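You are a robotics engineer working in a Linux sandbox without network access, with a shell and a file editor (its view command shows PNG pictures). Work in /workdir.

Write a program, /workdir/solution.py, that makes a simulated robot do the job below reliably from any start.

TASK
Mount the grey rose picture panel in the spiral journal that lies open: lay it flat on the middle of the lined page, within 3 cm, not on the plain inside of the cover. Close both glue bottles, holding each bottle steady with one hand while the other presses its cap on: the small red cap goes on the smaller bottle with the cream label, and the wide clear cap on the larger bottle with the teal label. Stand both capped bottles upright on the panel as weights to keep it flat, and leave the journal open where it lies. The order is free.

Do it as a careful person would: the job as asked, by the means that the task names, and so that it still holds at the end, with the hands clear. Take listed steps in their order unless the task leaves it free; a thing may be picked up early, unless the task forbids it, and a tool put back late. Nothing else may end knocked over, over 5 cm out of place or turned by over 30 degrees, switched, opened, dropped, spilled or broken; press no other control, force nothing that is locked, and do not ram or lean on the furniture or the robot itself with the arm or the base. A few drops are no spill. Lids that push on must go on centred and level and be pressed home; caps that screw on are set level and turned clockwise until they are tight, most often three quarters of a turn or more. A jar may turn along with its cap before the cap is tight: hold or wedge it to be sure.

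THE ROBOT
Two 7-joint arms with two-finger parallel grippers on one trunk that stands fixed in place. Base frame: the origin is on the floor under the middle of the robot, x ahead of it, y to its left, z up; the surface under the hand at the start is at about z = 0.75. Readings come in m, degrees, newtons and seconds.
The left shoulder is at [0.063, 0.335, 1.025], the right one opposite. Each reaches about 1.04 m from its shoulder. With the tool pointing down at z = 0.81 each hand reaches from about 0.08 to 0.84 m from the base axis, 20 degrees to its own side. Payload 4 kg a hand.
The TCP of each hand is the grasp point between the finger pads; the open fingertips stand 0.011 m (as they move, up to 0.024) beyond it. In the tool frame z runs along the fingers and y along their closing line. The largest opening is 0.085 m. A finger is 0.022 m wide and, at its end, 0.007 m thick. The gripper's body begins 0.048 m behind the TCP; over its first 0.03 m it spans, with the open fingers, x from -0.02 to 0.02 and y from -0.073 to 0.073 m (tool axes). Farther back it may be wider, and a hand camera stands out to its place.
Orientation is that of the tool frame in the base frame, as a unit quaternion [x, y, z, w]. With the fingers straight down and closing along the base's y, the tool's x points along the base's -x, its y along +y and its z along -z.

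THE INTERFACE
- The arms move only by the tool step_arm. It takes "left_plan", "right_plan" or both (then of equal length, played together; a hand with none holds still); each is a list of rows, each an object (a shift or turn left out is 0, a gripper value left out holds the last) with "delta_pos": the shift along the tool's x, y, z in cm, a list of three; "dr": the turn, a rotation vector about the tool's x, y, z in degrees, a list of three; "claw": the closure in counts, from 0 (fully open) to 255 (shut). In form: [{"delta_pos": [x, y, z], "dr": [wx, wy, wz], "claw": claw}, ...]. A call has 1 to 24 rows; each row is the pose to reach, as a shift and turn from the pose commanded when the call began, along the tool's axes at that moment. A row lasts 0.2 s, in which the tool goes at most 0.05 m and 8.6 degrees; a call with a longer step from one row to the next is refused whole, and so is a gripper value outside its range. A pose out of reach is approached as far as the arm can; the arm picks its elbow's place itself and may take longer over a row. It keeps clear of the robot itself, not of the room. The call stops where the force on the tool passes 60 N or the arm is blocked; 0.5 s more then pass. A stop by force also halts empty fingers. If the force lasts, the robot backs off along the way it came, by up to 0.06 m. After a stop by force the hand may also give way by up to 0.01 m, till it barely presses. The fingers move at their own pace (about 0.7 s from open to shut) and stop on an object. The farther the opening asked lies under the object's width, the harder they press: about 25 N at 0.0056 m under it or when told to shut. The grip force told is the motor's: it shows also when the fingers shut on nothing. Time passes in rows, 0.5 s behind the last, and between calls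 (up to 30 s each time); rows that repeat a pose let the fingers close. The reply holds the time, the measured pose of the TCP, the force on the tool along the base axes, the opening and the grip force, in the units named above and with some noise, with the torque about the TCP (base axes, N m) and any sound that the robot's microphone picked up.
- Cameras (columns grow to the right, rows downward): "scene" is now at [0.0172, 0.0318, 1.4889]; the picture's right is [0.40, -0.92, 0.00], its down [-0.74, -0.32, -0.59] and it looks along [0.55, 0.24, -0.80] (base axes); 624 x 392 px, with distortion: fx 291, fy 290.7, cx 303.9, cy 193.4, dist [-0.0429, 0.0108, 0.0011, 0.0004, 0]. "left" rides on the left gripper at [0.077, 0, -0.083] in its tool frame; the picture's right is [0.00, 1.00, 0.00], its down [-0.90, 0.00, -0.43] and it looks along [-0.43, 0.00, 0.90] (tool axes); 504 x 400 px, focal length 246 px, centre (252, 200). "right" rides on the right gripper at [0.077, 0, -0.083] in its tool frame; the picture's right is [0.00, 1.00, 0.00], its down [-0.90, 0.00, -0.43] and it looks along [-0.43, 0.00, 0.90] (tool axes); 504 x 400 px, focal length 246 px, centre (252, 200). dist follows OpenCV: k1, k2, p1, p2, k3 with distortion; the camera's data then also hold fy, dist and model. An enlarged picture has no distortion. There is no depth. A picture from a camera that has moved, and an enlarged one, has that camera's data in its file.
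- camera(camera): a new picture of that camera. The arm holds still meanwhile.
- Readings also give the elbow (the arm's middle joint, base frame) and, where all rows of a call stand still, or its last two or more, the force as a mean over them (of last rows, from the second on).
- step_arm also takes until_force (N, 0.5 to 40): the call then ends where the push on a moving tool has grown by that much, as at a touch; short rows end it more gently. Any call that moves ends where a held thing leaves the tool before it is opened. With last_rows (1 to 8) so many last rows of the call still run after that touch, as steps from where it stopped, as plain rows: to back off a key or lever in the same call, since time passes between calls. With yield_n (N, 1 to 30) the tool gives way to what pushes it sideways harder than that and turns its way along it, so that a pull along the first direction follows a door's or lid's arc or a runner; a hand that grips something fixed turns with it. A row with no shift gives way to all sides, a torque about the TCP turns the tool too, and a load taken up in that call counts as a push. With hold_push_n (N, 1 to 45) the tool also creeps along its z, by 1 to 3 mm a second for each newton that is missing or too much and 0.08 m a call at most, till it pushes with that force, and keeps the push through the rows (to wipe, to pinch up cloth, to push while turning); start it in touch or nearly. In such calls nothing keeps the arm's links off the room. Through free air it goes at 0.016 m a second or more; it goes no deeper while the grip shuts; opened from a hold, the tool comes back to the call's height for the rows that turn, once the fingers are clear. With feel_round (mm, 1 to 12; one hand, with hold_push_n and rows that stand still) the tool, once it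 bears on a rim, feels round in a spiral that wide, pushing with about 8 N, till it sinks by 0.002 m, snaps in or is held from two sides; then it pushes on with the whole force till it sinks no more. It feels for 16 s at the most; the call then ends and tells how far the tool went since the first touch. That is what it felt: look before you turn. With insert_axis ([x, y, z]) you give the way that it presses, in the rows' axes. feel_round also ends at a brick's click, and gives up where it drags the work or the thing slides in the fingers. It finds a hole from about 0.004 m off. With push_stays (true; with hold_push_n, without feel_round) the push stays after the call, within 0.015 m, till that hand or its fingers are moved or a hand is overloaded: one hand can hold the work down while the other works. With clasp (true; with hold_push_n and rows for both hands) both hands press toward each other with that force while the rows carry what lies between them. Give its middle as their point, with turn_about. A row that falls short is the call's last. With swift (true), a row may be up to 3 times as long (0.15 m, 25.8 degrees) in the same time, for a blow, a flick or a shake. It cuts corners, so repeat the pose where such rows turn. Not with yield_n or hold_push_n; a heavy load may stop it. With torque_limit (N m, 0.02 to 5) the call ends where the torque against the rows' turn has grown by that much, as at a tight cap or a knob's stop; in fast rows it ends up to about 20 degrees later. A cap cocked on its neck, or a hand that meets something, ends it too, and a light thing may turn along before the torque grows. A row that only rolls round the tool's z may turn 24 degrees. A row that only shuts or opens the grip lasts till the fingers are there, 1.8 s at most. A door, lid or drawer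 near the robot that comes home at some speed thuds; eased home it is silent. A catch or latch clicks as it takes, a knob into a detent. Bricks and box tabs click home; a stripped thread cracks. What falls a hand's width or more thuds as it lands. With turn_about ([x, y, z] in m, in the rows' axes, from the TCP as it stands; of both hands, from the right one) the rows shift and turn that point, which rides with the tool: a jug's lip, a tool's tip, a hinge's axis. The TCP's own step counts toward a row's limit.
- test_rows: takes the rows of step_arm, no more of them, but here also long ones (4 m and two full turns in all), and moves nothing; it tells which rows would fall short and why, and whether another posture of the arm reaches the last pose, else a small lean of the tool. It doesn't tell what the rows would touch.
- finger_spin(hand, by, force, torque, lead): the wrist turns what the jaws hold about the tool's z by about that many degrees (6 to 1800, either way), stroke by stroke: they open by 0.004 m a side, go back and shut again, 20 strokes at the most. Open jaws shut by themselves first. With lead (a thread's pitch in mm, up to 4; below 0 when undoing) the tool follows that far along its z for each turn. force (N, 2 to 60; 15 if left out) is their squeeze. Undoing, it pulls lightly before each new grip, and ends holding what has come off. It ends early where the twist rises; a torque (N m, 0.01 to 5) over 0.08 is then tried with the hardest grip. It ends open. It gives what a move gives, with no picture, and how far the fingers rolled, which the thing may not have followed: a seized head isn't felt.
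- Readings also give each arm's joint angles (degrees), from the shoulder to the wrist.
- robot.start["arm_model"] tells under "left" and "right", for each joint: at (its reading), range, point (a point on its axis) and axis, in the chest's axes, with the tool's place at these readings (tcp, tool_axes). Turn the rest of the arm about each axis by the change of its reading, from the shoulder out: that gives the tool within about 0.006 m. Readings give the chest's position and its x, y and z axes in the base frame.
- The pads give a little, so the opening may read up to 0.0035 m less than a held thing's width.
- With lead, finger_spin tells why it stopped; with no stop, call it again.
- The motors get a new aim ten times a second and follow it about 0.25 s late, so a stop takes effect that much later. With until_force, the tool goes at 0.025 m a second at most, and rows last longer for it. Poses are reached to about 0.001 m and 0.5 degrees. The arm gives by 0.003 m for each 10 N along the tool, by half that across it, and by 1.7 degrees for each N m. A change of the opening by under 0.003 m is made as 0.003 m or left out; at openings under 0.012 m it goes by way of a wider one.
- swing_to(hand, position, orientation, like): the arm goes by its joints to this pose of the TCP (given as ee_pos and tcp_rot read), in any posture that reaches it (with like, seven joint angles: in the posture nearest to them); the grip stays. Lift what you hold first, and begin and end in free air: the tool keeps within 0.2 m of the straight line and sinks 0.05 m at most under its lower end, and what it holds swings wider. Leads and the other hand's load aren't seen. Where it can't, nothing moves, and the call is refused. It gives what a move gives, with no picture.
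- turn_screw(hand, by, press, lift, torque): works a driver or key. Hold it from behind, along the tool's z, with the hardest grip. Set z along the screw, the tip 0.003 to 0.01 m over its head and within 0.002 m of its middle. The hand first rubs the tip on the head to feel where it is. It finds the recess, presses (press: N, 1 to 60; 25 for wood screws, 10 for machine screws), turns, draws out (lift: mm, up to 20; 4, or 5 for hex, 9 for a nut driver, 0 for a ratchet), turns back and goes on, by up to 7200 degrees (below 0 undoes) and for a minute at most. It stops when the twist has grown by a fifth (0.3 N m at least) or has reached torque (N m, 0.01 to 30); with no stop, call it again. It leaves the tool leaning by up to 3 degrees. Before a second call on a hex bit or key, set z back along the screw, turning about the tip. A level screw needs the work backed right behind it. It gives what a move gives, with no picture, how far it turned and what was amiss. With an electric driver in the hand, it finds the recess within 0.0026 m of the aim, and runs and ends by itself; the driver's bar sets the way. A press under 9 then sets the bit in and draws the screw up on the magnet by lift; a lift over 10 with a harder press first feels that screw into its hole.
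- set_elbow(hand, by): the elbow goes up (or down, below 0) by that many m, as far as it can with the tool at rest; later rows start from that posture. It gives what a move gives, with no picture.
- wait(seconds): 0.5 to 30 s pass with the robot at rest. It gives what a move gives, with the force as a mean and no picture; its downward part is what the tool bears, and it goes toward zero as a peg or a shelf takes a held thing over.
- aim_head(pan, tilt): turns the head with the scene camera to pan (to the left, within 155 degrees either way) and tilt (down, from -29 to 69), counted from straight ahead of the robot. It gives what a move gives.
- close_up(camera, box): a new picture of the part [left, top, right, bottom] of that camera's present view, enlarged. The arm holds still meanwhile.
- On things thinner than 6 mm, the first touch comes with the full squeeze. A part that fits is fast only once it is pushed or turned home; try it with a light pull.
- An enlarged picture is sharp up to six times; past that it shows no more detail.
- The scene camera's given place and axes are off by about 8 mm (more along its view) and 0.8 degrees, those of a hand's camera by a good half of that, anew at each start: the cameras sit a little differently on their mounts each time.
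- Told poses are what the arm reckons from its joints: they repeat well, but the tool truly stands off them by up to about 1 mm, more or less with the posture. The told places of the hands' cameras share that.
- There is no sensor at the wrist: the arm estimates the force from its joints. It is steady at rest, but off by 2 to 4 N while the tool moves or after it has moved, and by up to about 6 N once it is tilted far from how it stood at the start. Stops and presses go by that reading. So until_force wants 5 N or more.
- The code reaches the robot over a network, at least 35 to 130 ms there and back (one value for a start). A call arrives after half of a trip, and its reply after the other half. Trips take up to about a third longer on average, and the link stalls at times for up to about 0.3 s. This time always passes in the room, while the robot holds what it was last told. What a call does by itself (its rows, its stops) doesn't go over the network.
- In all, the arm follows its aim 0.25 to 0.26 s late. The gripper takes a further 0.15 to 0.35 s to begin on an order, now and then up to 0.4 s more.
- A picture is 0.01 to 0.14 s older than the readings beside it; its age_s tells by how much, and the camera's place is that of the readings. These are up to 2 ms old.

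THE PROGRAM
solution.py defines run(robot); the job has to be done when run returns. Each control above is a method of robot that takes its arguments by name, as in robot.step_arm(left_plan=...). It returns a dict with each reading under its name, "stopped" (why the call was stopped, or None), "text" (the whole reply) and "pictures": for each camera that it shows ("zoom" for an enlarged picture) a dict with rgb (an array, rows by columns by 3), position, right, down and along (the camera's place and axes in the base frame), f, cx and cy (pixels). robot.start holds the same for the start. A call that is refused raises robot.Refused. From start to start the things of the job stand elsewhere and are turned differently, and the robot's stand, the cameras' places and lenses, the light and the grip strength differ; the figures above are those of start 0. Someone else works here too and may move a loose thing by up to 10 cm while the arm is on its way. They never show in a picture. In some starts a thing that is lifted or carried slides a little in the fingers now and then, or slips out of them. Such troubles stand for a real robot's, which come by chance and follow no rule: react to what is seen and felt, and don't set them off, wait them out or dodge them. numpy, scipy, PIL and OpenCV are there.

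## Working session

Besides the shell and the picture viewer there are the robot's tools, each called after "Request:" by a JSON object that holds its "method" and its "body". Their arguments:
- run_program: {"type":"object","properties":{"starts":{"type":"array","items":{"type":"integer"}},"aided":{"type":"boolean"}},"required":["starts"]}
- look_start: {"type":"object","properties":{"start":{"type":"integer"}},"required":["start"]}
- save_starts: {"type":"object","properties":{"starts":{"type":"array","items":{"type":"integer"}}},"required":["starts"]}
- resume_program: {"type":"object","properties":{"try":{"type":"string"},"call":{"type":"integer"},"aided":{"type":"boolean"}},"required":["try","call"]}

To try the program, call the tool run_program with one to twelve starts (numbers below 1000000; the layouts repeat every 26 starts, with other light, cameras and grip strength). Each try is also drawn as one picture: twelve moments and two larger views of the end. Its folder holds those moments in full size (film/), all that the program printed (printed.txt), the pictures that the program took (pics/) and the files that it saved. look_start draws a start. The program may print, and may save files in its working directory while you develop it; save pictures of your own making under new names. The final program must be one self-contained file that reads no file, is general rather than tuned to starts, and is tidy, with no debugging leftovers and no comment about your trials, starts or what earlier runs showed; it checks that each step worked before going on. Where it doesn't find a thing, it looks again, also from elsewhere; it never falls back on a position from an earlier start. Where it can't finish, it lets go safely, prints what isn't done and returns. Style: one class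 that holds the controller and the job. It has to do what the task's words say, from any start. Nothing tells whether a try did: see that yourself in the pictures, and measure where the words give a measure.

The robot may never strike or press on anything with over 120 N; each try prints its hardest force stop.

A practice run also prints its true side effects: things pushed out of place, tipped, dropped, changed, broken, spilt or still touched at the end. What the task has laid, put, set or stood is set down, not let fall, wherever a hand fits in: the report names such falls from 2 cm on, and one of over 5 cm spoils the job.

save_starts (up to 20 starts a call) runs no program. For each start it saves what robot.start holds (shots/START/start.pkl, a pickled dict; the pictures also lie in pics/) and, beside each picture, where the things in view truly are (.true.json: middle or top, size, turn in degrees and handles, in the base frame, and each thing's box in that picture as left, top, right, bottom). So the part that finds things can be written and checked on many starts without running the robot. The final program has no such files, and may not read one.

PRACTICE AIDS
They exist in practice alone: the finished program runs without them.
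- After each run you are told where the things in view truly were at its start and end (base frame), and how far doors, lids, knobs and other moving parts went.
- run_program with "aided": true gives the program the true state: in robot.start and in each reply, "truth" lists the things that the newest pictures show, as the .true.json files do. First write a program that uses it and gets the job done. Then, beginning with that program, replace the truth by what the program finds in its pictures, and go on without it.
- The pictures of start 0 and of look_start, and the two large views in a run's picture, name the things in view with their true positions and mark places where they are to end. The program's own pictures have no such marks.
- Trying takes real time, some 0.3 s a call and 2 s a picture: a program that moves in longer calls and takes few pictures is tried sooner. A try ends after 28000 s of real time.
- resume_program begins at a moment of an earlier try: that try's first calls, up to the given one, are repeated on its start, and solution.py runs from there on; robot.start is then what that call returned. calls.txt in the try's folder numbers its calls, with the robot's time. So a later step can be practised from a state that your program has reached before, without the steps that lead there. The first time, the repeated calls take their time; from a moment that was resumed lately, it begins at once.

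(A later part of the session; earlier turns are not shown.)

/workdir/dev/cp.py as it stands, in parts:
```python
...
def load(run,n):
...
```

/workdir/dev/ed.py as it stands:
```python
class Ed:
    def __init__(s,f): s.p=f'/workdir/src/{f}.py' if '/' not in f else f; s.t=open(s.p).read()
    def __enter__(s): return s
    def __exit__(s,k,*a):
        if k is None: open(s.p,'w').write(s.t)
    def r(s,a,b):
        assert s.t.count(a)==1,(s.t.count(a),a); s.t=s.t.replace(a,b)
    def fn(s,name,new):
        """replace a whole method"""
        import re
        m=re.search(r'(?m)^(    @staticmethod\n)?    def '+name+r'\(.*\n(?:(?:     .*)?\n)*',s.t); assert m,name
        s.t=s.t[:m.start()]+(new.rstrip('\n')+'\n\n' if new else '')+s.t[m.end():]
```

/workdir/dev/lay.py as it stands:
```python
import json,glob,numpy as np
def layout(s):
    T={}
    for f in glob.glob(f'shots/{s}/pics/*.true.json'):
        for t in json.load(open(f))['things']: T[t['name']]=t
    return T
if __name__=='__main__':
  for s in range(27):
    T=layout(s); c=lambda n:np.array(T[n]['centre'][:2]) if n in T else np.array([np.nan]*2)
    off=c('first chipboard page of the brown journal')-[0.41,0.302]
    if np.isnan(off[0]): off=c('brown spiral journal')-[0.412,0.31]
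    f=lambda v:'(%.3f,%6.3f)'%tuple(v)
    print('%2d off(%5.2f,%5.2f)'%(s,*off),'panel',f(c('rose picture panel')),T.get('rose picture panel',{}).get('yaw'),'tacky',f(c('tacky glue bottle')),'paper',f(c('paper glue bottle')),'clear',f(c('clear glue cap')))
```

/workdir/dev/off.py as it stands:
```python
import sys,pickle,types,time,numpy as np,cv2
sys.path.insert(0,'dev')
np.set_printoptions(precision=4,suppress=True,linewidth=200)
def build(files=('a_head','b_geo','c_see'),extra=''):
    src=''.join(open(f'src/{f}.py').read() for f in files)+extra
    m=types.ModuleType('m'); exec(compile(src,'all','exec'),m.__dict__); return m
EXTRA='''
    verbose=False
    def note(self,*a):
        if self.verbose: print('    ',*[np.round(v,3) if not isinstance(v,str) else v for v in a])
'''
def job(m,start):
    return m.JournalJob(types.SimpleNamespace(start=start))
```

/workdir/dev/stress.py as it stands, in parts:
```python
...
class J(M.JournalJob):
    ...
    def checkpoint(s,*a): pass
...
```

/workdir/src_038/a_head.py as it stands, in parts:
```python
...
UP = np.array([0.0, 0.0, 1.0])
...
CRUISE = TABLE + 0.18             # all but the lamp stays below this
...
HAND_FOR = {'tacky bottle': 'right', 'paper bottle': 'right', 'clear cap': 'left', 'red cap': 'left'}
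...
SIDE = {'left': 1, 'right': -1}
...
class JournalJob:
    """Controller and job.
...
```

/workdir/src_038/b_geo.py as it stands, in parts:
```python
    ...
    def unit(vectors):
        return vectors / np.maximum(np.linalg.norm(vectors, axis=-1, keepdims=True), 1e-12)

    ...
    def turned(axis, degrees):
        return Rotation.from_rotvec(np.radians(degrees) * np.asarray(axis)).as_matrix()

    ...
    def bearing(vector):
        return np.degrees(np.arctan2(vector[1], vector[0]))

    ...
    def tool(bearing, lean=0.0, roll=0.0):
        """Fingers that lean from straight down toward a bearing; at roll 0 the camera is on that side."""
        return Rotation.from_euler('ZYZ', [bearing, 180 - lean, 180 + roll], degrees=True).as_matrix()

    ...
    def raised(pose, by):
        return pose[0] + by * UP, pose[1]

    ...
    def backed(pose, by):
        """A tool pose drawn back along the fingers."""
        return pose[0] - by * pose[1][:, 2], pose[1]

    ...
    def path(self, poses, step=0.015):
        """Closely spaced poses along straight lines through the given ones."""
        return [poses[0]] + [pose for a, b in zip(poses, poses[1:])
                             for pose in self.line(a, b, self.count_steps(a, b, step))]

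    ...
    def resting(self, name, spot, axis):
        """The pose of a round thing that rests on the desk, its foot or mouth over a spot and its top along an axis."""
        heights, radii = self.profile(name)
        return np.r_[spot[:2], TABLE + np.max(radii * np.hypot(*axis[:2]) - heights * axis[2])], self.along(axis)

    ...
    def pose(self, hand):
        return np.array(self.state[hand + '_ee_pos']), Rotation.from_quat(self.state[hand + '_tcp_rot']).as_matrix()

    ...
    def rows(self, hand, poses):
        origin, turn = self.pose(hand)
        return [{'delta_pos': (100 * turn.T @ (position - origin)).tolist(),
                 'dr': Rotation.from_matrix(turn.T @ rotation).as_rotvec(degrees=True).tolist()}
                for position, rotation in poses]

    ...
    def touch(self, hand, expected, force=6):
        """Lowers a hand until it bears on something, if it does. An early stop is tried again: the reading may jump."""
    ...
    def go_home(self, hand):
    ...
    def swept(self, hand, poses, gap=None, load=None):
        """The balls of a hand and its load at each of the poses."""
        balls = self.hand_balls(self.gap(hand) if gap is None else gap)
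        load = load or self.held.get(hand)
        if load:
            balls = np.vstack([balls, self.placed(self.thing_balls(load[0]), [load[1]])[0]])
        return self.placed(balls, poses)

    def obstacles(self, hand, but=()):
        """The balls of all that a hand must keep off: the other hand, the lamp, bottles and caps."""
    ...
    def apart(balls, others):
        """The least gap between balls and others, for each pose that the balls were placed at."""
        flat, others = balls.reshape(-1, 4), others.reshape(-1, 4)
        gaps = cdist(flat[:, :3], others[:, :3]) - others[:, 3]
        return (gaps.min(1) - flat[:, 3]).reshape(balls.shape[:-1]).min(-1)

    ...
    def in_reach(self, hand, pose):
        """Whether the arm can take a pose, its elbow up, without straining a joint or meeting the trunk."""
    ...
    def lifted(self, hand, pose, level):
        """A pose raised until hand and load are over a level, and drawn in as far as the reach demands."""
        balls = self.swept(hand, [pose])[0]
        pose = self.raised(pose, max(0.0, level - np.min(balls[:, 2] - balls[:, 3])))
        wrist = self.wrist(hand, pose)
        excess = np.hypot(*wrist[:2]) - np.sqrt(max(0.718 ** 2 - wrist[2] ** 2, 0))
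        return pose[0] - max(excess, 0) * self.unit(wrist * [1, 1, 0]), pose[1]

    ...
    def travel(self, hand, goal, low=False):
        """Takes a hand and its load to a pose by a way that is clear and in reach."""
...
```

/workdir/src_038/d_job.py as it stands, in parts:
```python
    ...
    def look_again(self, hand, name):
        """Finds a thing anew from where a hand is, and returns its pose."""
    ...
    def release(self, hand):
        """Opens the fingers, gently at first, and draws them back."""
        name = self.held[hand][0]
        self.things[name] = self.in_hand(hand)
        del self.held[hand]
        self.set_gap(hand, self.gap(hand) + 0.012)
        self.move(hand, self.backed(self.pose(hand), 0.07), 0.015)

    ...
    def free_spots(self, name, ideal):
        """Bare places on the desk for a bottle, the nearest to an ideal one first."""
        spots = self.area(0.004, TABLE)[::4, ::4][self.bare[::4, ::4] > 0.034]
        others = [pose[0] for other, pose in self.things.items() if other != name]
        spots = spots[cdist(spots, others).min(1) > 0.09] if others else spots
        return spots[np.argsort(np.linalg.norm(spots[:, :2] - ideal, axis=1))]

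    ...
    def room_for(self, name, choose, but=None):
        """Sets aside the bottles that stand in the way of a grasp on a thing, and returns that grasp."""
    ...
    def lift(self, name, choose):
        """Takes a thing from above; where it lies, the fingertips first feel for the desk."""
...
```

View /workdir/runs/038_start112/film.png

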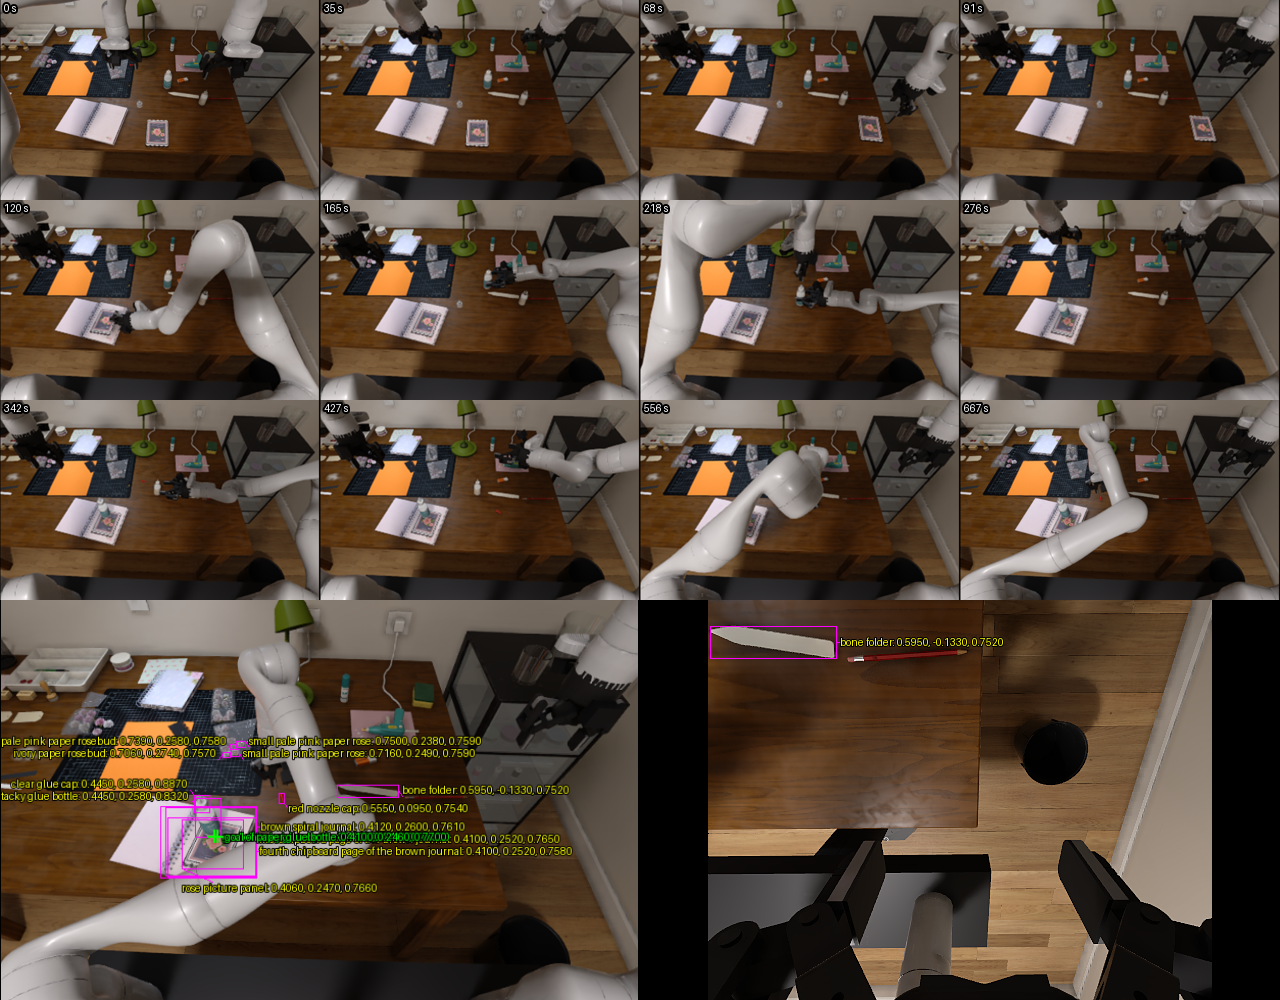

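```bash
cd /workdir && awk '$1>=270 && $1<=420{printf "%s:%s:%s ", $1,int($2),substr($4,1,5)} END{print ""}' runs/038_start112/calls.txt | fold -w 220; ls runs/038_start112/pics/*.png | tail -16 | xargs -n1 basename | tr '\n' ' '; cat dev/mkc.sh; cat dev/mk.py | head -70
```

```text
270:435:step_ 271:437:step_ 272:437:test_ 273:440:step_ 274:443:step_ 275:445:step_ 276:446:step_ 277:448:step_ 278:448:test_ 279:449:step_ 280:449:close 281:450:step_ 282:451:close 283:452:step_ 284:454:step_ 285:455:st
ep_ 286:455:test_ 287:460:step_ 288:461:step_ 289:461:close 290:463:step_ 291:463:close 292:464:step_ 293:466:step_ 294:467:step_ 295:468:step_ 296:470:step_ 297:471:test_ 298:473:step_ 299:476:step_ 300:478:set_e 301:48
0:step_ 302:480:close 303:482:step_ 304:482:test_ 305:485:step_ 306:488:step_ 307:490:step_ 308:491:step_ 309:492:step_ 310:495:step_ 311:495:test_ 312:496:step_ 313:500:step_ 314:502:step_ 315:502:test_ 316:503:step_ 31
7:511:swing 318:514:step_ 319:517:step_ 320:517:camer 321:517:camer 322:517:test_ 323:520:step_ 324:526:swing 325:528:step_ 326:528:camer 327:528:camer 328:530:step_ 329:530:camer 330:530:camer 331:532:step_ 332:532:came
r 333:532:camer 334:536:close 335:538:step_ 336:540:step_ 337:540:test_ 338:544:step_ 339:545:step_ 340:545:close 341:547:step_ 342:547:close 343:549:step_ 344:550:step_ 345:552:step_ 346:553:step_ 347:555:step_ 348:555:
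test_ 349:556:test_ 350:556:test_ 351:556:test_ 352:556:test_ 353:556:test_ 354:556:test_ 355:556:test_ 356:557:test_ 357:557:test_ 358:557:test_ 359:557:test_ 360:559:step_ 361:559:test_ 362:560:step_ 363:564:step_ 364:
565:step_ 365:567:step_ 366:567:test_ 367:568:step_ 368:572:step_ 369:574:step_ 370:577:step_ 371:577:camer 372:578:camer 373:578:test_ 374:580:step_ 375:587:swing 376:588:step_ 377:589:camer 378:589:camer 379:590:step_ 
380:590:camer 381:590:camer 382:591:step_ 383:592:camer 384:592:camer 385:595:close 386:597:step_ 387:599:step_ 388:599:test_ 389:603:step_ 390:604:step_ 391:604:close 392:606:step_ 393:606:close 394:607:step_ 395:609:st
ep_ 396:610:step_ 397:611:step_ 398:613:step_ 399:613:test_ 400:613:test_ 401:613:test_ 402:613:test_ 403:615:step_ 404:618:step_ 405:619:set_e 406:622:step_ 407:623:step_ 408:625:step_ 409:625:close 410:625:test_ 411:62
5:test_ 412:625:test_ 413:625:test_ 414:625:test_ 415:626:test_ 416:626:test_ 417:626:test_ 418:626:test_ 419:626:test_ 420:626:test_ 
375_right.png 376_zoom.png 382_zoom.png 384_zoom.png 414_left.png 415_right.png 421_left.png 422_right.png 424_left.png 425_right.png 427_left.png 428_right.png 429_zoom.png 435_zoom.png 437_zoom.png 454_zoom.png #!/bin/bash
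# mkc.sh MODE TRY NNN codefile
python3 /workdir/dev/mk.py $1 $2 $3 "exec($(python3 -c "import sys;print(repr(open(sys.argv[1]).read()))" $4), dict(globals(), job=job))"
"""mk.py dev [resume TRY TAG [code]] | final"""
import sys,re,pickle,base64,glob,zlib
src=''.join(open(f'/workdir/src/{f}.py').read() for f in ('a_head','b_geo','c_see','d_job'))
HOOKS=r'''

import pickle, base64, zlib, traceback
np.set_printoptions(precision=3, suppress=True, linewidth=200)
KEYS = ('mount', 'things', 'held', 'capped', 'page', 'desk', 'bare', 'lamp')
class Stop(BaseException): pass
Trouble = RuntimeError
ROUNDS = 14
class Dev(JournalJob):
    calls = 0; log = None; STOP = %(stop)r; truth = {}
    def say(self, *a):
        if Dev.log is None: Dev.log = open('log.txt', 'w')
        print('[%%d t%%.0f]' %% (self.calls, self.state['time']), *a, file=Dev.log, flush=True)
    def note(self, *a):
        self.say(*[v if isinstance(v, (str, type(None), bool, np.bool_)) else np.round(v, 3) for v in a])
    def call(self, control, **kw):
        r = JournalJob.call(self, control, **kw); self.calls += 1
        for t in r.get('truth') or []: self.truth[t['name']] = t
        extra = [l for l in r['text'].split('\n') if not l.startswith(('time', 'left_', 'right_', 'chest', 'head pan', 'left joints', 'right joints', 'truth'))]
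        if control in ('step_arm', 'swing_to'):
            for h in SIDE:
                if h + '_plan' in kw or kw.get('hand') == h:
                    self.say('  ', control[:5], h, np.array(r[h + '_ee_pos']), 'q', np.round(r[h + '_joint angles']).astype(int), 'F', r[h + '_ft_force'], 'gap', r[h + '_finger_gap'], self.slid(h, r), ' | '.join(extra)[:300])
        return r
    def slid(self, h, r):
        N = {'panel': 'rose picture panel', 'tacky bottle': 'tacky glue bottle', 'paper bottle': 'paper glue bottle', 'clear cap': 'clear glue cap', 'red cap': 'red nozzle cap'}
        if h not in self.held: return ''
        n = self.held[h][0]; t = [t for t in r.get('truth') or [] if t['name'] == N.get(n)]
        if not t: return 'H'
        p = self.in_hand(h); c = p[0] + p[1][:, 2] * (0 if n == 'panel' else PROFILES[n][-1][0] / 2000)
        return 'H%%s/%%s' %% (np.round(1000 * (np.array(t[0]['centre']) - c)).astype(int), t[0].get('tilt'))
    def checkpoint(self, tag, views=None):
        self.say('== checkpoint', tag)
        d = {k: getattr(self, k) for k in self.__dict__ if k not in ('robot', 'calls', 'state')}
        d['state'] = {k: v for k, v in self.state.items() if k != 'pictures'}
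        pack = None if views is None else [{k: (v.astype(np.float16) if k == 'rgb' else v) for k, v in w.items() if k != 'whole'} for w in views]
        open('cp_%%03d_%%s.pkl' %% (self.calls, tag), 'wb').write(zlib.compress(pickle.dumps({'job': d, 'views': pack, 'truth': dict(self.truth)}), 1))
    def debug_trouble(self):
        self.say(traceback.format_exc()[-700:])
        self.checkpoint('trouble')
        if self.STOP: raise Stop
def run(robot):
    job = Dev(robot)
    try:
%(body)s
    except Stop: print('stopped for debugging')
    print('calls', job.calls, 'time', job.state['time'])
'''
if sys.argv[1]=='final':
    src=re.sub(r'(?m)^ *self\.(note|checkpoint|debug_trouble)\(.*\)\n','',src)
else:
    body='        job.run()'
    if len(sys.argv)>2:
        f=glob.glob(f'/workdir/runs/{sys.argv[2]}/cp_{sys.argv[3]}*.pkl')[0]
        d=pickle.loads(zlib.decompress(open(f,'rb').read()))['job']; d.pop('state'); n=int(f.split('cp_')[1][:3])
        blob=base64.b64encode(zlib.compress(pickle.dumps(d))).decode()
        code=sys.argv[4] if len(sys.argv)>4 else ''
        body=f"        job.__dict__.update(pickle.loads(zlib.decompress(base64.b64decode({blob!r})))); job.calls = {n}; Dev.prepare = lambda s: None\n"
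        if code: body+=f"        try: {code}\n        except Trouble as e: print('Trouble', e); job.debug_trouble(); job.let_go()\n"
        body+="        job.run()"
        print('resume at call',n)
    src+=HOOKS%dict(stop=sys.argv[1]=='stop',body=body)
open('/workdir/solution.py','w').write(src); compile(src,'s','exec'); print(len(src.splitlines()),'lines')
```

```bash
cd /workdir && cat src/a_head.py src/b_geo.py src/c_see.py src/d_job.py | sed '/^def run(robot)/,$d' > solution.py && cat >> solution.py <<'E'
JournalJob.note=lambda s,*a: None
def run(robot):
    np.set_printoptions(precision=3,suppress=True)
    j=JournalJob(robot); s=robot.start
    print(s['left_ee_pos'],s['left_joint angles'],s['left_elbow'],s['left_finger_gap']); print(j.pose('left')[1])
    for by in (0.03,0.1,0.16):
        print(by,robot.test_rows(left_plan=j.rows('left',[j.raised(j.pose('left'),by)]))['text'][:420])
E
python3 - <<'E'
import pickle
s=pickle.load(open('/workdir/shots/0/start.pkl','rb'))
m=s['arm_model']['left']; print([jn['range'] for jn in (m['joints'] if 'joints' in m else m)] if isinstance(m,(list,)) or 'joints' in m else m.keys())
E
```

```text
dict_keys(['at', 'range', 'point', 'axis', 'slides', 'tcp', 'tool_axes'])
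```

Request:
{"method": "resume_program", "body": {"try": "038_start112", "call": 409}}

```text
start 112: the program ran to its end; ended at 626 s after 3 calls; force stops 0; side effects: none; picture: runs/039_start112/film.png
truly, at the start (base frame, m): rose picture panel middle [0.365, 0.004, 0.751], turned -90.0 degrees; first chipboard page of the brown journal middle [0.41, 0.252, 0.765], turned to -0.0 degrees (shut 0.0, open 180.0); paper glue bottle middle [0.545, -0.227, 0.806], turned 0.0 degrees; tacky glue bottle middle [0.654, -0.045, 0.815], turned 161.0 degrees; clear glue cap middle [0.52, 0.1, 0.767], turned -90.0 degrees; second chipboard page of the brown journal middle [0.411, 0.252, 0.762], turned to -0.0 degrees (shut 0.0, open 180.0); third chipboard page of the brown journal middle [0.411, 0.252, 0.76], turned to -0.0 degrees (shut 0.0, open 180.0); fourth chipboard page of the brown journal middle [0.41, 0.252, 0.758], turned to -0.0 degrees (shut 0.0, open 180.0); fifth chipboard page of the brown journal middle [0.411, 0.252, 0.756], turned to -0.0 degrees (shut 0.0, open 180.0); sixth chipboard page of the brown journal middle [0.411, 0.252, 0.753], turned to -0.0 degrees (shut 0.0, open 180.0); brown spiral journal middle [0.412, 0.26, 0.761], turned -102.0 degrees; small pale pink paper rose middle [0.716, 0.249, 0.759], turned 89.0 degrees; ivory paper rosebud middle [0.706, 0.274, 0.757], turned -12.0 degrees; small pale pink paper rose middle [0.728, 0.278, 0.759], turned -120.0 degrees; small pale pink paper rose middle [0.75, 0.238, 0.759], turned 96.0 degrees; pale pink paper rosebud middle [0.739, 0.258, 0.758], turned 155.0 degrees
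truly, at the end (base frame, m): rose picture panel middle [0.406, 0.247, 0.766], turned -101.0 degrees; first chipboard page of the brown journal middle [0.41, 0.252, 0.765], turned to -0.0 degrees (shut 0.0, open 180.0); paper glue bottle middle [0.651, 0.057, 0.806], turned 31.0 degrees; tacky glue bottle middle [0.445, 0.258, 0.832], turned 152.0 degrees; red nozzle cap middle [0.555, 0.095, 0.754], turned 101.0 degrees; clear glue cap middle [0.445, 0.258, 0.887], turned -76.0 degrees; second chipboard page of the brown journal middle [0.411, 0.252, 0.762], turned to -0.0 degrees (shut 0.0, open 180.0); fourth chipboard page of the brown journal middle [0.41, 0.252, 0.758], turned to -0.0 degrees (shut 0.0, open 180.0); brown spiral journal middle [0.412, 0.26, 0.761], turned -102.0 degrees; small pale pink paper rose middle [0.716, 0.249, 0.759], turned 89.0 degrees; ivory paper rosebud middle [0.706, 0.274, 0.757], turned -12.0 degrees; bone folder middle [0.595, -0.133, 0.752], turned 82.0 degrees; small pale pink paper rose middle [0.75, 0.238, 0.759], turned 96.0 degrees; pale pink paper rosebud middle [0.739, 0.258, 0.758], turned 155.0 degrees; small pale pink paper rose middle [0.728, 0.278, 0.759], turned -120.0 degrees; medium pale pink paper rose middle [0.76, 0.266, 0.76], turned -117.0 degrees
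truly, parts that move: first chipboard page of the brown journal turns from 0 (shut) to 180 (open) degrees: -0 at the start, -0 to -0 on the way, -0 at the end; second chipboard page of the brown journal turns from 0 (shut) to 180 (open) degrees: -0 at the start, -0 to -0 on the way, -0 at the end; third chipboard page of the brown journal turns from 0 (shut) to 180 (open) degrees: -0 at the start, -0 to -0 on the way, -0 at the end; fourth chipboard page of the brown journal turns from 0 (shut) to 180 (open) degrees: -0 at the start, -0 to -0 on the way, -0 at the end; fifth chipboard page of the brown journal turns from 0 (shut) to 180 (open) degrees: -0 at the start, -0 to -0 on the way, -0 at the end; sixth chipboard page of the brown journal turns from 0 (shut) to 180 (open) degrees: -0 at the start, -0 to -0 on the way, -0 at the end; brown journal cover turns from 0 (shut) to 180 (open) degrees: 180 at the start, 180 to 180 on the way, 180 at the end; lamp shade turns from -35 (shut) to 20 (open) degrees: 0 at the start, 0 to 0 on the way, 0 at the end
[0.5531, 0.0939, 0.8441] [61.0, 83.4, 106.6, 83.4, -85.2, 106.8, -175.4] [0.275, -0.029, 1.0669] 0.0252
[[-0.942 -0.335  0.006]
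 [-0.335  0.942  0.001]
 [-0.006 -0.001 -1.   ]]
0.03 every row is in reach
0.1 left hand would fall short: row 1 (row 1: joint 6, 7 at its end (1 is at the shoulder); short by 0.078 m and 0.0 degrees; another posture of the arm reaches the last pose)
0.16 left hand would fall short: row 1 (row 1: joint 6, 7 at its end (1 is at the shoulder); short by 0.13 m and 0.0 degrees; another posture of the arm reaches the last pose)
```

```bash
cd /workdir && cp final_038.py solution.py && python3 - <<'E'
import pickle,glob,zlib,numpy as np,sys
from scipy.spatial.transform import Rotation
s=pickle.load(open('/workdir/shots/0/start.pkl','rb')); print(s['arm_model']['left']['range'])
rows=[]
for f in glob.glob('runs/0[23]*/cp_*again.pkl')[::2]:
    st=pickle.loads(zlib.decompress(open(f,'rb').read()))['job']['state']
    for k,h in enumerate(('left','right')):
        R=Rotation.from_quat(st[h+'_tcp_rot']).as_matrix(); p=st[h+'_ee_pos']
        if R[2,2]<-0.8 and p[2]<0.95: rows.append((k,np.degrees(np.arctan2(R[1,0],R[0,0])),st[h+'_joint angles'][6],p[0],p[1],st[h+'_elbow'][2]))
A=np.array(rows); np.set_printoptions(precision=2,suppress=True)
for k in (0,1):
  for lo in range(-180,180,20):
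    B=A[(A[:,0]==k)&(A[:,1]>=lo)&(A[:,1]<lo+20)]
    if len(B): print(k,lo,len(B),'bearing',B[:,1].min().round(),B[:,1].max().round(),'q7',B[:,2].min(),B[:,2].max(),'elbow z min',B[:,5].min())
E
awk '$1>=96 && $1<=140{printf "%s:%s:%s ", $1,int($2),substr($4,1,5)} END{print ""}' runs/038_start111/calls.txt | fold -w 220; for r in 111 115; do awk '{if($4=="camera"){if($2-t>14&&n){printf "%d@%d ",n,c;n=0}; if(!n)c=$1; n++; t=$2}; if($4=="test_rows"){k++; if(k==4)printf "[tests at %d] ",$1} else k=0} END{print n"@"c}' runs/038_start$r/calls.txt; done
```

```text
[[-175.0, 175.0], [-126.0, 126.0], [-175.0, 175.0], [2.0, 145.0], [-175.0, 175.0], [-117.0, 117.0], [-175.0, 175.0]]
0 -120 6 bearing -109.0 -102.0 q7 73.2 82.3 elbow z min 1.2039
0 -100 48 bearing -100.0 -83.0 q7 46.7 119.1 elbow z min 1.1709
0 -80 17 bearing -79.0 -68.0 q7 71.7 90.8 elbow z min 1.0849
0 -60 3 bearing -59.0 -43.0 q7 8.5 63.1 elbow z min 1.1698
0 40 41 bearing 45.0 51.0 q7 -85.8 -43.7 elbow z min 1.263
0 60 1 bearing 76.0 76.0 q7 -94.1 -94.1 elbow z min 1.3139
0 80 15 bearing 83.0 93.0 q7 -123.8 -74.1 elbow z min 1.148
0 100 9 bearing 101.0 120.0 q7 -141.8 -90.4 elbow z min 1.1101
1 -20 2 bearing -1.0 -1.0 q7 -29.7 -28.4 elbow z min 1.203
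1 60 1 bearing 79.0 79.0 q7 29.9 29.9 elbow z min 1.315
96:150:step_ 97:150:test_ 98:154:step_ 99:156:step_ 100:159:step_ 101:160:step_ 102:162:step_ 103:163:step_ 104:163:test_ 105:164:step_ 106:164:close 107:165:step_ 108:165:close 109:167:step_ 110:169:step_ 111:170:step_ 
112:170:test_ 113:172:step_ 114:173:step_ 115:173:close 116:175:step_ 117:175:close 118:176:step_ 119:177:step_ 120:179:step_ 121:179:test_ 122:182:step_ 123:183:step_ 124:184:step_ 125:187:step_ 126:189:step_ 127:190:st
ep_ 128:192:step_ 129:192:test_ 130:195:step_ 131:196:step_ 132:198:step_ 133:198:test_ 134:202:step_ 135:206:step_ 136:209:step_ 137:210:step_ 138:211:step_ 139:211:test_ 140:213:step_ 
6@7 1@21 3@32 6@76 8@144 8@253 8@290
6@7 4@44 6@89 1@103 3@114 6@152 1@166 3@179 6@219 1@233 3@247 [tests at 327] 6@291 6@342 8@396 8@499
```

```bash
cd /workdir && cat > /tmp/e5.py <<'E'
import sys; sys.path.insert(0,'dev')
from ed import Ed
with Ed('b_geo') as e:
    e.r('''    def swing(self, hand, goal, posture):''','''    def eased(self, hand):
        """A hand's pose, rolled about the fingers if they are empty and the wrist is near the end of its range."""
        (origin, turn), roll = self.pose(hand), self.state[hand + '_joint angles'][6]
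        excess = 0 if hand in self.held or abs(roll) < 150 else roll - 110 * np.sign(roll)
        return origin, turn @ self.turned(UP, -SIDE[hand] * excess)

    def swing(self, hand, goal, posture):''')
    e.r("self.lifted(hand, self.pose(hand), CRUISE + 0.06)","self.lifted(hand, self.eased(hand), CRUISE + 0.06)")
    e.r("first, last = self.backed(start, out), self.backed(goal, into)","first, last = self.backed(self.eased(hand), out), self.backed(goal, into)")
with Ed('d_job') as e:
    e.fn('shift','''    def lying_place(self, name, ideal):
        """A bare spot for a held, lying thing and the hand's pose over it, the thing's top turned to the right.

        It is turned only as far as the wrist's range and the reach allow.
        """
        hand = HAND_FOR[name]
        (offset, own), now, obstacles = self.held[hand][1], self.pose(hand)[1], self.obstacles(hand)
        facing = self.bearing(now[:, 0])
        turns = [self.turned(UP, angle) @ now for angle in range(-120, 121, 15) if abs(facing + angle) < 115]
        turns.sort(key=lambda turn: (turn @ own)[1, 2])
        for turn, spot in product(turns, self.free_spots(name, ideal)):
            goal = (self.resting(name, spot, turn @ own[:, 2])[0] + 0.02 * UP - turn @ offset, turn)
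            if (self.in_reach(hand, goal) and self.in_reach(hand, (spot + 0.03 * UP, self.tool(0)))
                    and self.apart(self.swept(hand, [goal, self.backed(goal, 0.07)]), obstacles).min() > 0.03):
                return spot, goal
        raise RuntimeError(f'no place to lay the {name}')

    def shift(self, name, ideal):
        """Lays a lying thing where, and so that, it is easier to take."""
        hand = HAND_FOR[name]
        self.room_for(name, self.shifting_grasp)
        self.lift(name, self.shifting_grasp)
        spot, goal = self.lying_place(name, ideal)
        forward = goal[1][:, 0] * np.sign(self.held[hand][1][1][0, 2])
        self.travel(hand, goal, low=True)
        self.touch(hand, 0.02, 5)
        self.release(hand)
        axis = self.unit(forward * [1, 1, 0]) + self.things[name][1][:, 2] * UP
        self.things[name] = self.resting(name, spot, self.unit(axis))
        self.look_again(hand, name)
        self.go_home(hand)
''')
    e.r("""        self.go_home('left')
        self.checkpoint('shifted')
""","""        self.checkpoint('shifted')
""")
E
python3 /tmp/e5.py; awk '$1>=205 && $1<=292{printf "%s:%s:%s ", $1,int($2),substr($4,1,5)} END{print ""}' runs/038_start111/calls.txt | fold -w 220;  awk '$1>=296 && $1<=343{printf "%s:%s:%s ", $1,int($2),substr($4,1,5)} END{print ""}' runs/038_start115/calls.txt | fold -w 220; ls runs/038_start111/film runs/038_start115/film | tr '\n' ' '
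```

```text
205:315:step_ 206:315:close 207:317:step_ 208:318:step_ 209:320:step_ 210:320:test_ 211:323:step_ 212:324:step_ 213:324:close 214:326:step_ 215:326:close 216:327:step_ 217:328:step_ 218:330:step_ 219:331:step_ 220:332:st
ep_ 221:332:test_ 222:335:step_ 223:337:step_ 224:340:set_e 225:341:step_ 226:341:close 227:342:step_ 228:345:step_ 229:347:step_ 230:348:step_ 231:350:step_ 232:350:test_ 233:351:step_ 234:355:step_ 235:357:step_ 236:35
8:step_ 237:358:test_ 238:363:step_ 239:366:step_ 240:367:step_ 241:367:test_ 242:373:step_ 243:376:step_ 244:380:step_ 245:381:step_ 246:383:step_ 247:383:test_ 248:384:step_ 249:388:step_ 250:393:swing 251:394:step_ 25
2:398:step_ 253:398:camer 254:398:camer 255:398:test_ 256:401:step_ 257:406:swing 258:409:step_ 259:409:camer 260:409:camer 261:411:step_ 262:411:camer 263:411:camer 264:412:step_ 265:412:camer 266:412:camer 267:416:step
_ 268:423:swing 269:424:step_ 270:424:test_ 271:425:step_ 272:427:step_ 273:427:close 274:428:step_ 275:428:close 276:429:step_ 277:431:step_ 278:432:step_ 279:432:test_ 280:437:step_ 281:441:step_ 282:444:step_ 283:445:
step_ 284:447:step_ 285:447:test_ 286:449:step_ 287:456:swing 288:457:step_ 289:461:step_ 290:461:camer 291:461:camer 292:461:test_ 
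296:447:step_ 297:447:camer 298:447:camer 299:455:close 300:456:step_ 301:463:swing 302:464:step_ 303:464:test_ 304:466:step_ 305:469:set_e 306:470:step_ 307:473:set_e 308:473:close 309:475:step_ 310:475:close 311:477:st
ep_ 312:479:step_ 313:480:step_ 314:480:test_ 315:485:step_ 316:486:step_ 317:490:step_ 318:491:step_ 319:492:step_ 320:494:step_ 321:495:step_ 322:497:step_ 323:498:step_ 324:498:test_ 325:498:test_ 326:498:test_ 327:49
8:test_ 328:498:test_ 329:498:test_ 330:498:test_ 331:498:test_ 332:498:test_ 333:499:test_ 334:499:test_ 335:499:test_ 336:499:test_ 337:500:step_ 338:504:step_ 339:508:swing 340:509:step_ 341:511:step_ 342:512:camer 34
3:512:camer 
runs/038_start111/film: 00_0s.png 01_32s.png 02_53s.png 03_77s.png 04_102s.png 05_132s.png 06_169s.png 07_203s.png 08_260s.png 09_326s.png 10_383s.png 11_477s.png  runs/038_start115/film: 00_0s.png 01_35s.png 02_76s.png 03_98s.png 04_137s.png 05_181s.png 06_251s.png 07_311s.png 08_440s.png 09_551s.png 10_720s.png 11_764s.png 
```

```bash
cd /workdir && export OMP_NUM_THREADS=1 && python3 dev/mock.py 'range(26)' '[None]' | grep -c OK; python3 dev/mk.py dev
```

```text
26
1673 lines
```

Request:
{"method": "run_program", "body": {"starts": [111,112,115], "aided": true}}

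```text
start 111: the program ran to its end; ended at 744 s after 498 calls; force stops 0; side effects: none; picture: runs/040_start111/film.png
truly, at the start (base frame, m): rose picture panel middle [0.527, -0.078, 0.751], turned -90.0 degrees; first chipboard page of the brown journal middle [0.46, 0.302, 0.765], turned to -0.0 degrees (shut 0.0, open 180.0); paper glue bottle middle [0.906, 0.086, 0.806], turned -128.0 degrees; tacky glue bottle middle [0.751, 0.16, 0.815], turned -37.0 degrees; brown journal cover middle [0.492, 0.451, 0.751], turned to 180.0 degrees (shut 0.0, open 180.0); second chipboard page of the brown journal middle [0.461, 0.302, 0.762], turned to -0.0 degrees (shut 0.0, open 180.0); third chipboard page of the brown journal middle [0.461, 0.302, 0.76], turned to -0.0 degrees (shut 0.0, open 180.0); fourth chipboard page of the brown journal middle [0.46, 0.302, 0.758], turned to -0.0 degrees (shut 0.0, open 180.0); fifth chipboard page of the brown journal middle [0.461, 0.302, 0.756], turned to -0.0 degrees (shut 0.0, open 180.0); sixth chipboard page of the brown journal middle [0.461, 0.302, 0.753], turned to -0.0 degrees (shut 0.0, open 180.0); brown spiral journal middle [0.462, 0.31, 0.761], turned -102.0 degrees; ivory paper rosebud middle [0.756, 0.324, 0.757], turned -12.0 degrees; small pale pink paper rose middle [0.766, 0.299, 0.759], turned 89.0 degrees; small pale pink paper rose middle [0.778, 0.328, 0.759], turned -120.0 degrees; clear glue cap middle [0.57, 0.15, 0.767], turned -90.0 degrees; small pale pink paper rose middle [0.797, 0.338, 0.764], turned 119.0 degrees
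truly, at the end (base frame, m): rose picture panel middle [0.464, 0.306, 0.766], turned -101.0 degrees; first chipboard page of the brown journal middle [0.46, 0.302, 0.765], turned to -0.0 degrees (shut 0.0, open 180.0); paper glue bottle middle [0.437, 0.295, 0.823], turned -101.0 degrees; tacky glue bottle middle [0.508, 0.321, 0.832], turned -31.0 degrees; clear glue cap middle [0.508, 0.321, 0.887], turned -82.0 degrees; red nozzle cap middle [0.437, 0.295, 0.873], turned 132.0 degrees; second chipboard page of the brown journal middle [0.461, 0.302, 0.762], turned to -0.0 degrees (shut 0.0, open 180.0); third chipboard page of the brown journal middle [0.461, 0.302, 0.76], turned to -0.0 degrees (shut 0.0, open 180.0); brown journal cover middle [0.492, 0.451, 0.751], turned to 180.0 degrees (shut 0.0, open 180.0); fourth chipboard page of the brown journal middle [0.46, 0.302, 0.758], turned to -0.0 degrees (shut 0.0, open 180.0); fifth chipboard page of the brown journal middle [0.461, 0.302, 0.756], turned to -0.0 degrees (shut 0.0, open 180.0); brown spiral journal middle [0.462, 0.31, 0.761], turned -102.0 degrees; pencil middle [0.625, -0.27, 0.754], turned -87.0 degrees; ivory paper rosebud middle [0.756, 0.324, 0.757], turned -12.0 degrees
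truly, parts that move: first chipboard page of the brown journal turns from 0 (shut) to 180 (open) degrees: -0 at the start, -0 to -0 on the way, -0 at the end; brown journal cover turns from 0 (shut) to 180 (open) degrees: 180 at the start, 180 to 180 on the way, 180 at the end; second chipboard page of the brown journal turns from 0 (shut) to 180 (open) degrees: -0 at the start, -0 to -0 on the way, -0 at the end; third chipboard page of the brown journal turns from 0 (shut) to 180 (open) degrees: -0 at the start, -0 to -0 on the way, -0 at the end; fourth chipboard page of the brown journal turns from 0 (shut) to 180 (open) degrees: -0 at the start, -0 to -0 on the way, -0 at the end; fifth chipboard page of the brown journal turns from 0 (shut) to 180 (open) degrees: -0 at the start, -0 to -0 on the way, -0 at the end; sixth chipboard page of the brown journal turns from 0 (shut) to 180 (open) degrees: -0 at the start, -0 to -0 on the way, -0 at the end; glue gun switch slides from 0 (shut) to 7 (open) mm: 0 at the start, 0 to 0 on the way, 0 at the end
Trouble: the red cap has shifted in the fingers
Trouble: the red cap has shifted in the fingers
Trouble: the red cap slipped in the fingers
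Trouble: the paper bottle slipped in the fingers
Trouble: the red cap slipped in the fingers
The job is done.
calls 498 time 743.6

start 112: the program ran to its end; ended at 440 s after 272 calls; force stops 0; side effects: none; picture: runs/040_start112/film.png
truly, at the start (base frame, m): rose picture panel middle [0.365, 0.004, 0.751], turned -90.0 degrees; first chipboard page of the brown journal middle [0.41, 0.252, 0.765], turned to -0.0 degrees (shut 0.0, open 180.0); paper glue bottle middle [0.545, -0.227, 0.806], turned 0.0 degrees; tacky glue bottle middle [0.654, -0.045, 0.815], turned 161.0 degrees; clear glue cap middle [0.52, 0.1, 0.767], turned -90.0 degrees; second chipboard page of the brown journal middle [0.411, 0.252, 0.762], turned to -0.0 degrees (shut 0.0, open 180.0); third chipboard page of the brown journal middle [0.411, 0.252, 0.76], turned to -0.0 degrees (shut 0.0, open 180.0); fourth chipboard page of the brown journal middle [0.41, 0.252, 0.758], turned to -0.0 degrees (shut 0.0, open 180.0); fifth chipboard page of the brown journal middle [0.411, 0.252, 0.756], turned to -0.0 degrees (shut 0.0, open 180.0); sixth chipboard page of the brown journal middle [0.411, 0.252, 0.753], turned to -0.0 degrees (shut 0.0, open 180.0); brown spiral journal middle [0.412, 0.26, 0.761], turned -102.0 degrees; small pale pink paper rose middle [0.716, 0.249, 0.759], turned 89.0 degrees; ivory paper rosebud middle [0.706, 0.274, 0.757], turned -12.0 degrees; small pale pink paper rose middle [0.728, 0.278, 0.759], turned -120.0 degrees; small pale pink paper rose middle [0.75, 0.238, 0.759], turned 96.0 degrees; pale pink paper rosebud middle [0.739, 0.258, 0.758], turned 155.0 degrees
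truly, at the end (base frame, m): rose picture panel middle [0.407, 0.255, 0.766], turned -103.0 degrees; first chipboard page of the brown journal middle [0.41, 0.252, 0.765], turned to -0.0 degrees (shut 0.0, open 180.0); paper glue bottle middle [0.375, 0.239, 0.823], turned 17.0 degrees; tacky glue bottle middle [0.446, 0.266, 0.832], turned 151.0 degrees; clear glue cap middle [0.446, 0.266, 0.887], turned -69.0 degrees; red nozzle cap middle [0.375, 0.239, 0.873], turned -97.0 degrees; brown journal cover middle [0.442, 0.401, 0.751], turned to 180.0 degrees (shut 0.0, open 180.0); second chipboard page of the brown journal middle [0.411, 0.252, 0.762], turned to -0.0 degrees (shut 0.0, open 180.0); third chipboard page of the brown journal middle [0.411, 0.252, 0.76], turned to -0.0 degrees (shut 0.0, open 180.0); pencil middle [0.575, -0.32, 0.754], turned -87.0 degrees; fourth chipboard page of the brown journal middle [0.41, 0.252, 0.758], turned to -0.0 degrees (shut 0.0, open 180.0); fifth chipboard page of the brown journal middle [0.411, 0.252, 0.756], turned to -0.0 degrees (shut 0.0, open 180.0); brown spiral journal middle [0.412, 0.26, 0.761], turned -102.0 degrees; ivory paper rosebud middle [0.706, 0.274, 0.757], turned -12.0 degrees; card sheet middle [0.709, 0.511, 0.752], its own corners [[0.567, 0.618, 0.752], [0.572, 0.398, 0.752], [0.852, 0.404, 0.752], [0.847, 0.624, 0.752]], 100% lying open; small pale pink paper rose middle [0.728, 0.278, 0.759], turned -120.0 degrees
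truly, parts that move: first chipboard page of the brown journal turns from 0 (shut) to 180 (open) degrees: -0 at the start, -0 to -0 on the way, -0 at the end; second chipboard page of the brown journal turns from 0 (shut) to 180 (open) degrees: -0 at the start, -0 to -0 on the way, -0 at the end; third chipboard page of the brown journal turns from 0 (shut) to 180 (open) degrees: -0 at the start, -0 to -0 on the way, -0 at the end; fourth chipboard page of the brown journal turns from 0 (shut) to 180 (open) degrees: -0 at the start, -0 to -0 on the way, -0 at the end; fifth chipboard page of the brown journal turns from 0 (shut) to 180 (open) degrees: -0 at the start, -0 to -0 on the way, -0 at the end; sixth chipboard page of the brown journal turns from 0 (shut) to 180 (open) degrees: -0 at the start, -0 to -0 on the way, -0 at the end; brown journal cover turns from 0 (shut) to 180 (open) degrees: 180 at the start, 180 to 180 on the way, 180 at the end; lamp shade turns from -35 (shut) to 20 (open) degrees: 0 at the start, 0 to 0 on the way, 0 at the end
The job is done.
calls 272 time 439.6

start 115: the program ran to its end; ended at 528 s after 337 calls; force stops 0; side effects: none; picture: runs/040_start115/film.png
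truly, at the start (base frame, m): rose picture panel middle [0.313, -0.351, 0.751], turned -90.0 degrees; first chipboard page of the brown journal middle [0.36, 0.252, 0.765], turned to -0.0 degrees (shut 0.0, open 180.0); paper glue bottle middle [0.387, -0.024, 0.806], turned 69.0 degrees; tacky glue bottle middle [0.767, 0.071, 0.815], turned -98.0 degrees; clear glue cap middle [0.47, 0.1, 0.767], turned -90.0 degrees; pencil middle [0.525, -0.32, 0.754], turned -87.0 degrees; bone folder middle [0.545, -0.133, 0.752], turned 82.0 degrees; eraser middle [0.65, -0.135, 0.756], turned -70.0 degrees; second chipboard page of the brown journal middle [0.361, 0.252, 0.762], turned to -0.0 degrees (shut 0.0, open 180.0); fourth chipboard page of the brown journal middle [0.36, 0.252, 0.758], turned to -0.0 degrees (shut 0.0, open 180.0); brown spiral journal middle [0.362, 0.26, 0.761], turned -102.0 degrees; hot glue gun middle [0.804, -0.216, 0.77], turned 90.0 degrees; small pale pink paper rose middle [0.666, 0.249, 0.759], turned 89.0 degrees; ivory paper rosebud middle [0.656, 0.274, 0.757], turned -12.0 degrees; glue gun trigger middle [0.799, -0.212, 0.77], slid to -0.0 (shut 0.0, open 0.012); small pale pink paper rose middle [0.7, 0.238, 0.759], turned 96.0 degrees
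truly, at the end (base frame, m): rose picture panel middle [0.356, 0.25, 0.766], turned -102.0 degrees; first chipboard page of the brown journal middle [0.36, 0.252, 0.765], turned to -0.0 degrees (shut 0.0, open 180.0); paper glue bottle middle [0.314, 0.235, 0.823], turned 75.0 degrees; tacky glue bottle middle [0.395, 0.262, 0.832], turned -101.0 degrees; clear glue cap middle [0.395, 0.262, 0.887], turned -76.0 degrees; red nozzle cap middle [0.314, 0.235, 0.873], turned -37.0 degrees; brown journal cover middle [0.392, 0.401, 0.751], turned to 180.0 degrees (shut 0.0, open 180.0); pencil middle [0.525, -0.32, 0.754], turned -87.0 degrees; second chipboard page of the brown journal middle [0.361, 0.252, 0.762], turned to -0.0 degrees (shut 0.0, open 180.0); third chipboard page of the brown journal middle [0.361, 0.252, 0.76], turned to -0.0 degrees (shut 0.0, open 180.0); fourth chipboard page of the brown journal middle [0.36, 0.252, 0.758], turned to -0.0 degrees (shut 0.0, open 180.0); fifth chipboard page of the brown journal middle [0.361, 0.252, 0.756], turned to -0.0 degrees (shut 0.0, open 180.0); brown spiral journal middle [0.362, 0.26, 0.761], turned -102.0 degrees; ivory paper rosebud middle [0.656, 0.274, 0.757], turned -12.0 degrees; card sheet middle [0.659, 0.511, 0.752], its own corners [[0.517, 0.618, 0.752], [0.522, 0.398, 0.752], [0.802, 0.404, 0.752], [0.797, 0.624, 0.752]], 100% lying open; small pale pink paper rose middle [0.678, 0.278, 0.759], turned -120.0 degrees
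truly, parts that move: first chipboard page of the brown journal turns from 0 (shut) to 180 (open) degrees: -0 at the start, -0 to -0 on the way, -0 at the end; second chipboard page of the brown journal turns from 0 (shut) to 180 (open) degrees: -0 at the start, -0 to -0 on the way, -0 at the end; fourth chipboard page of the brown journal turns from 0 (shut) to 180 (open) degrees: -0 at the start, -0 to -0 on the way, -0 at the end; glue gun trigger slides from 0 (shut) to 12 (open) mm: -0 at the start, -0 to -0 on the way, -0 at the end; brown journal cover turns from 0 (shut) to 180 (open) degrees: 180 at the start, 180 to 180 on the way, 180 at the end; third chipboard page of the brown journal turns from 0 (shut) to 180 (open) degrees: -0 at the start, -0 to -0 on the way, -0 at the end; fifth chipboard page of the brown journal turns from 0 (shut) to 180 (open) degrees: -0 at the start, -0 to -0 on the way, -0 at the end; sixth chipboard page of the brown journal turns from 0 (shut) to 180 (open) degrees: -0 at the start, -0 to -0 on the way, -0 at the end
Trouble: the tacky bottle slipped in the fingers
The job is done.
calls 337 time 527.9
```

```bash
cd /workdir && cp final_038.py solution.py; n=$(grep -n "checkpoint capped" runs/040_start111/log.txt | tail -1 | cut -d: -f1); tail -n +$n runs/040_start111/log.txt | head -12 | cut -c1-150; echo; n=$(grep -n "grip tacky" runs/040_start115/log.txt | head -1 | cut -d: -f1); tail -n +$((n-2)) runs/040_start115/log.txt | head -22 | grep -v "^ \|^Trace\|^$" | cut -c1-150; grep -h "fall short" runs/0[234]*/log.txt | grep -o "way [a-z]*\|joint [0-9, ]* at its end\|out of reach\|robot itself" | paste - - | sort | uniq -c | sort -rn | head
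```

```text
[471 t699] == checkpoint capped
[472 t701]    step_ right [0.625 0.04  0.853] q [ -8  64 -37 107  45 -37  14] F [-0.6, 1.0, 0.3] gap 0.0333 H[0 0 0]/0 
[473 t701] way right 2
[474 t706]    step_ right [0.517 0.184 0.853] q [ 13  63 -34 110  25 -44  24] F [0.2, 0.6, -0.1] gap 0.0333 H[ 0  0 -1]/0 
[475 t709]    step_ right [0.437 0.292 0.852] q [ 30  63 -34 105  13 -45  27] F [-0.1, 0.7, 0.0] gap 0.0333 H[0 0 0]/0 
[476 t712]    step_ right [0.436 0.292 0.822] q [ 30  67 -33 104  14 -48  28] F [-0.6, 1.0, 0.4] gap 0.0333 H[0 0 0]/0 stopped in row 11 (right hand):
[476 t712] down paper bottle [-0.001  0.16  -0.197]
[477 t713]    step_ right [0.436 0.292 0.822] q [ 30  67 -33 104  14 -48  28] F [-0.5, 1.4, -0.4] gap 0.0451  
[478 t715]    step_ right [0.414 0.231 0.845] q [ 26  62 -33 117  16 -54  28] F [-0.7, 2.9, 0.8] gap 0.0451  
[479 t715] way right 2
[480 t717]    step_ right [0.413 0.23  1.024] q [ 20  37 -41 116  10 -31  19] F [1.3, 0.8, 0.3] gap 0.0451  
[481 t723]    swing right [ 0.46 -0.4   1.08] q [-14  13  -5  85   1  81   9] F [-0.8, 2.4, -0.4] gap 0.0451  

[117 t199]    step_ right [0.766 0.068 0.817] q [ -4  81 -38  55 -53  39 119] F [-1.1, 0.1, 0.5] gap 0.07  
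[118 t201]    step_ right [0.766 0.068 0.817] q [ -4  81 -38  55 -53  39 119] F [-1.4, 0.2, 0.5] gap 0.0412  
[118 t201] grip tacky bottle 41.2 [-61.824   0.37   25.139]
[118 t201] station [ 0.489 -0.026  0.75 ] 70
[119 t203]    step_ right [0.766 0.068 0.854] q [ -4  77 -38  57 -52  39 116] F [-0.9, 0.4, 1.1] gap 0.0412 H[0 1 0]/0 
[120 t203] way right 3
[121 t208]    step_ right [ 0.645 -0.06   0.856] q [-29  72 -50  94 -59  27 141] F [0.2, 0.6, 0.6] gap 0.0412 H[0 1 0]/0 
[122 t209]    step_ right [ 0.627 -0.081  0.856] q [-33  72 -50  98 -61  27 144] F [-0.6, 0.7, 1.3] gap 0.0412 H[-1  1  1]/0 
[123 t213]    step_ right [ 0.488 -0.029  0.855] q [-42 102 -84 126 -45 -27 147] F [-2.3, -1.0, -1.2] gap 0.0412 H[0 1 0]/0 
[124 t216] elbow [ 0.379 -0.603  1.053] [-39.3  87.  -69.6 126.3   0.8 -16.8  93.3]
[125 t219]    step_ right [ 0.489 -0.029  0.816] q [-39  93 -66 124   5 -17  95] F [-1.8, 0.1, 1.5] gap 0.0412 H[0 1 1]/0 stopped in row 12 (right han
[125 t219] down tacky bottle [ 0.917 -0.333 -0.295]
[126 t220]    step_ right [ 0.489 -0.029  0.816] q [-39  93 -66 124   5 -17  95] F [-1.7, 0.2, 1.2] gap 0.0532  
[127 t222]    step_ right [ 0.466 -0.091  0.841] q [-50  88 -66 130   6 -10  94] F [-1.0, 0.3, 0.4] gap 0.0532  
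[128 t223]    step_ right [ 0.466 -0.091  0.841] q [-50  88 -66 130   6 -10  94] F [-1.0, 0.1, 0.5] gap 0.07  
[129 t223] way right 2
[130 t225]    step_ right [ 0.457 -0.117  0.851] q [-56  87 -67 131   7  -7  94] F [-0.9, 0.9, 1.2] gap 0.0704  
[131 t229] elbow [ 0.331 -0.614  1.177] [-45.2  69.4 -46.7 131.6  74.5 -27.9  21.1]
[132 t229] == checkpoint again
[132 t229] again tacky bottle [ 0.581 -0.192 -0.   ] 0.732
[133 t230]    step_ right [ 0.476 -0.064  0.831] q [-33  71 -44 128  61 -33  30] F [-1.8, 1.1, 3.0] gap 0.07  
[134 t230] == checkpoint again
     72 way left	joint 1, 6 at its end
     12 way right	joint 6, 7 at its end
     12 way right	joint 6 at its end
      6 way left	joint 1 at its end
```

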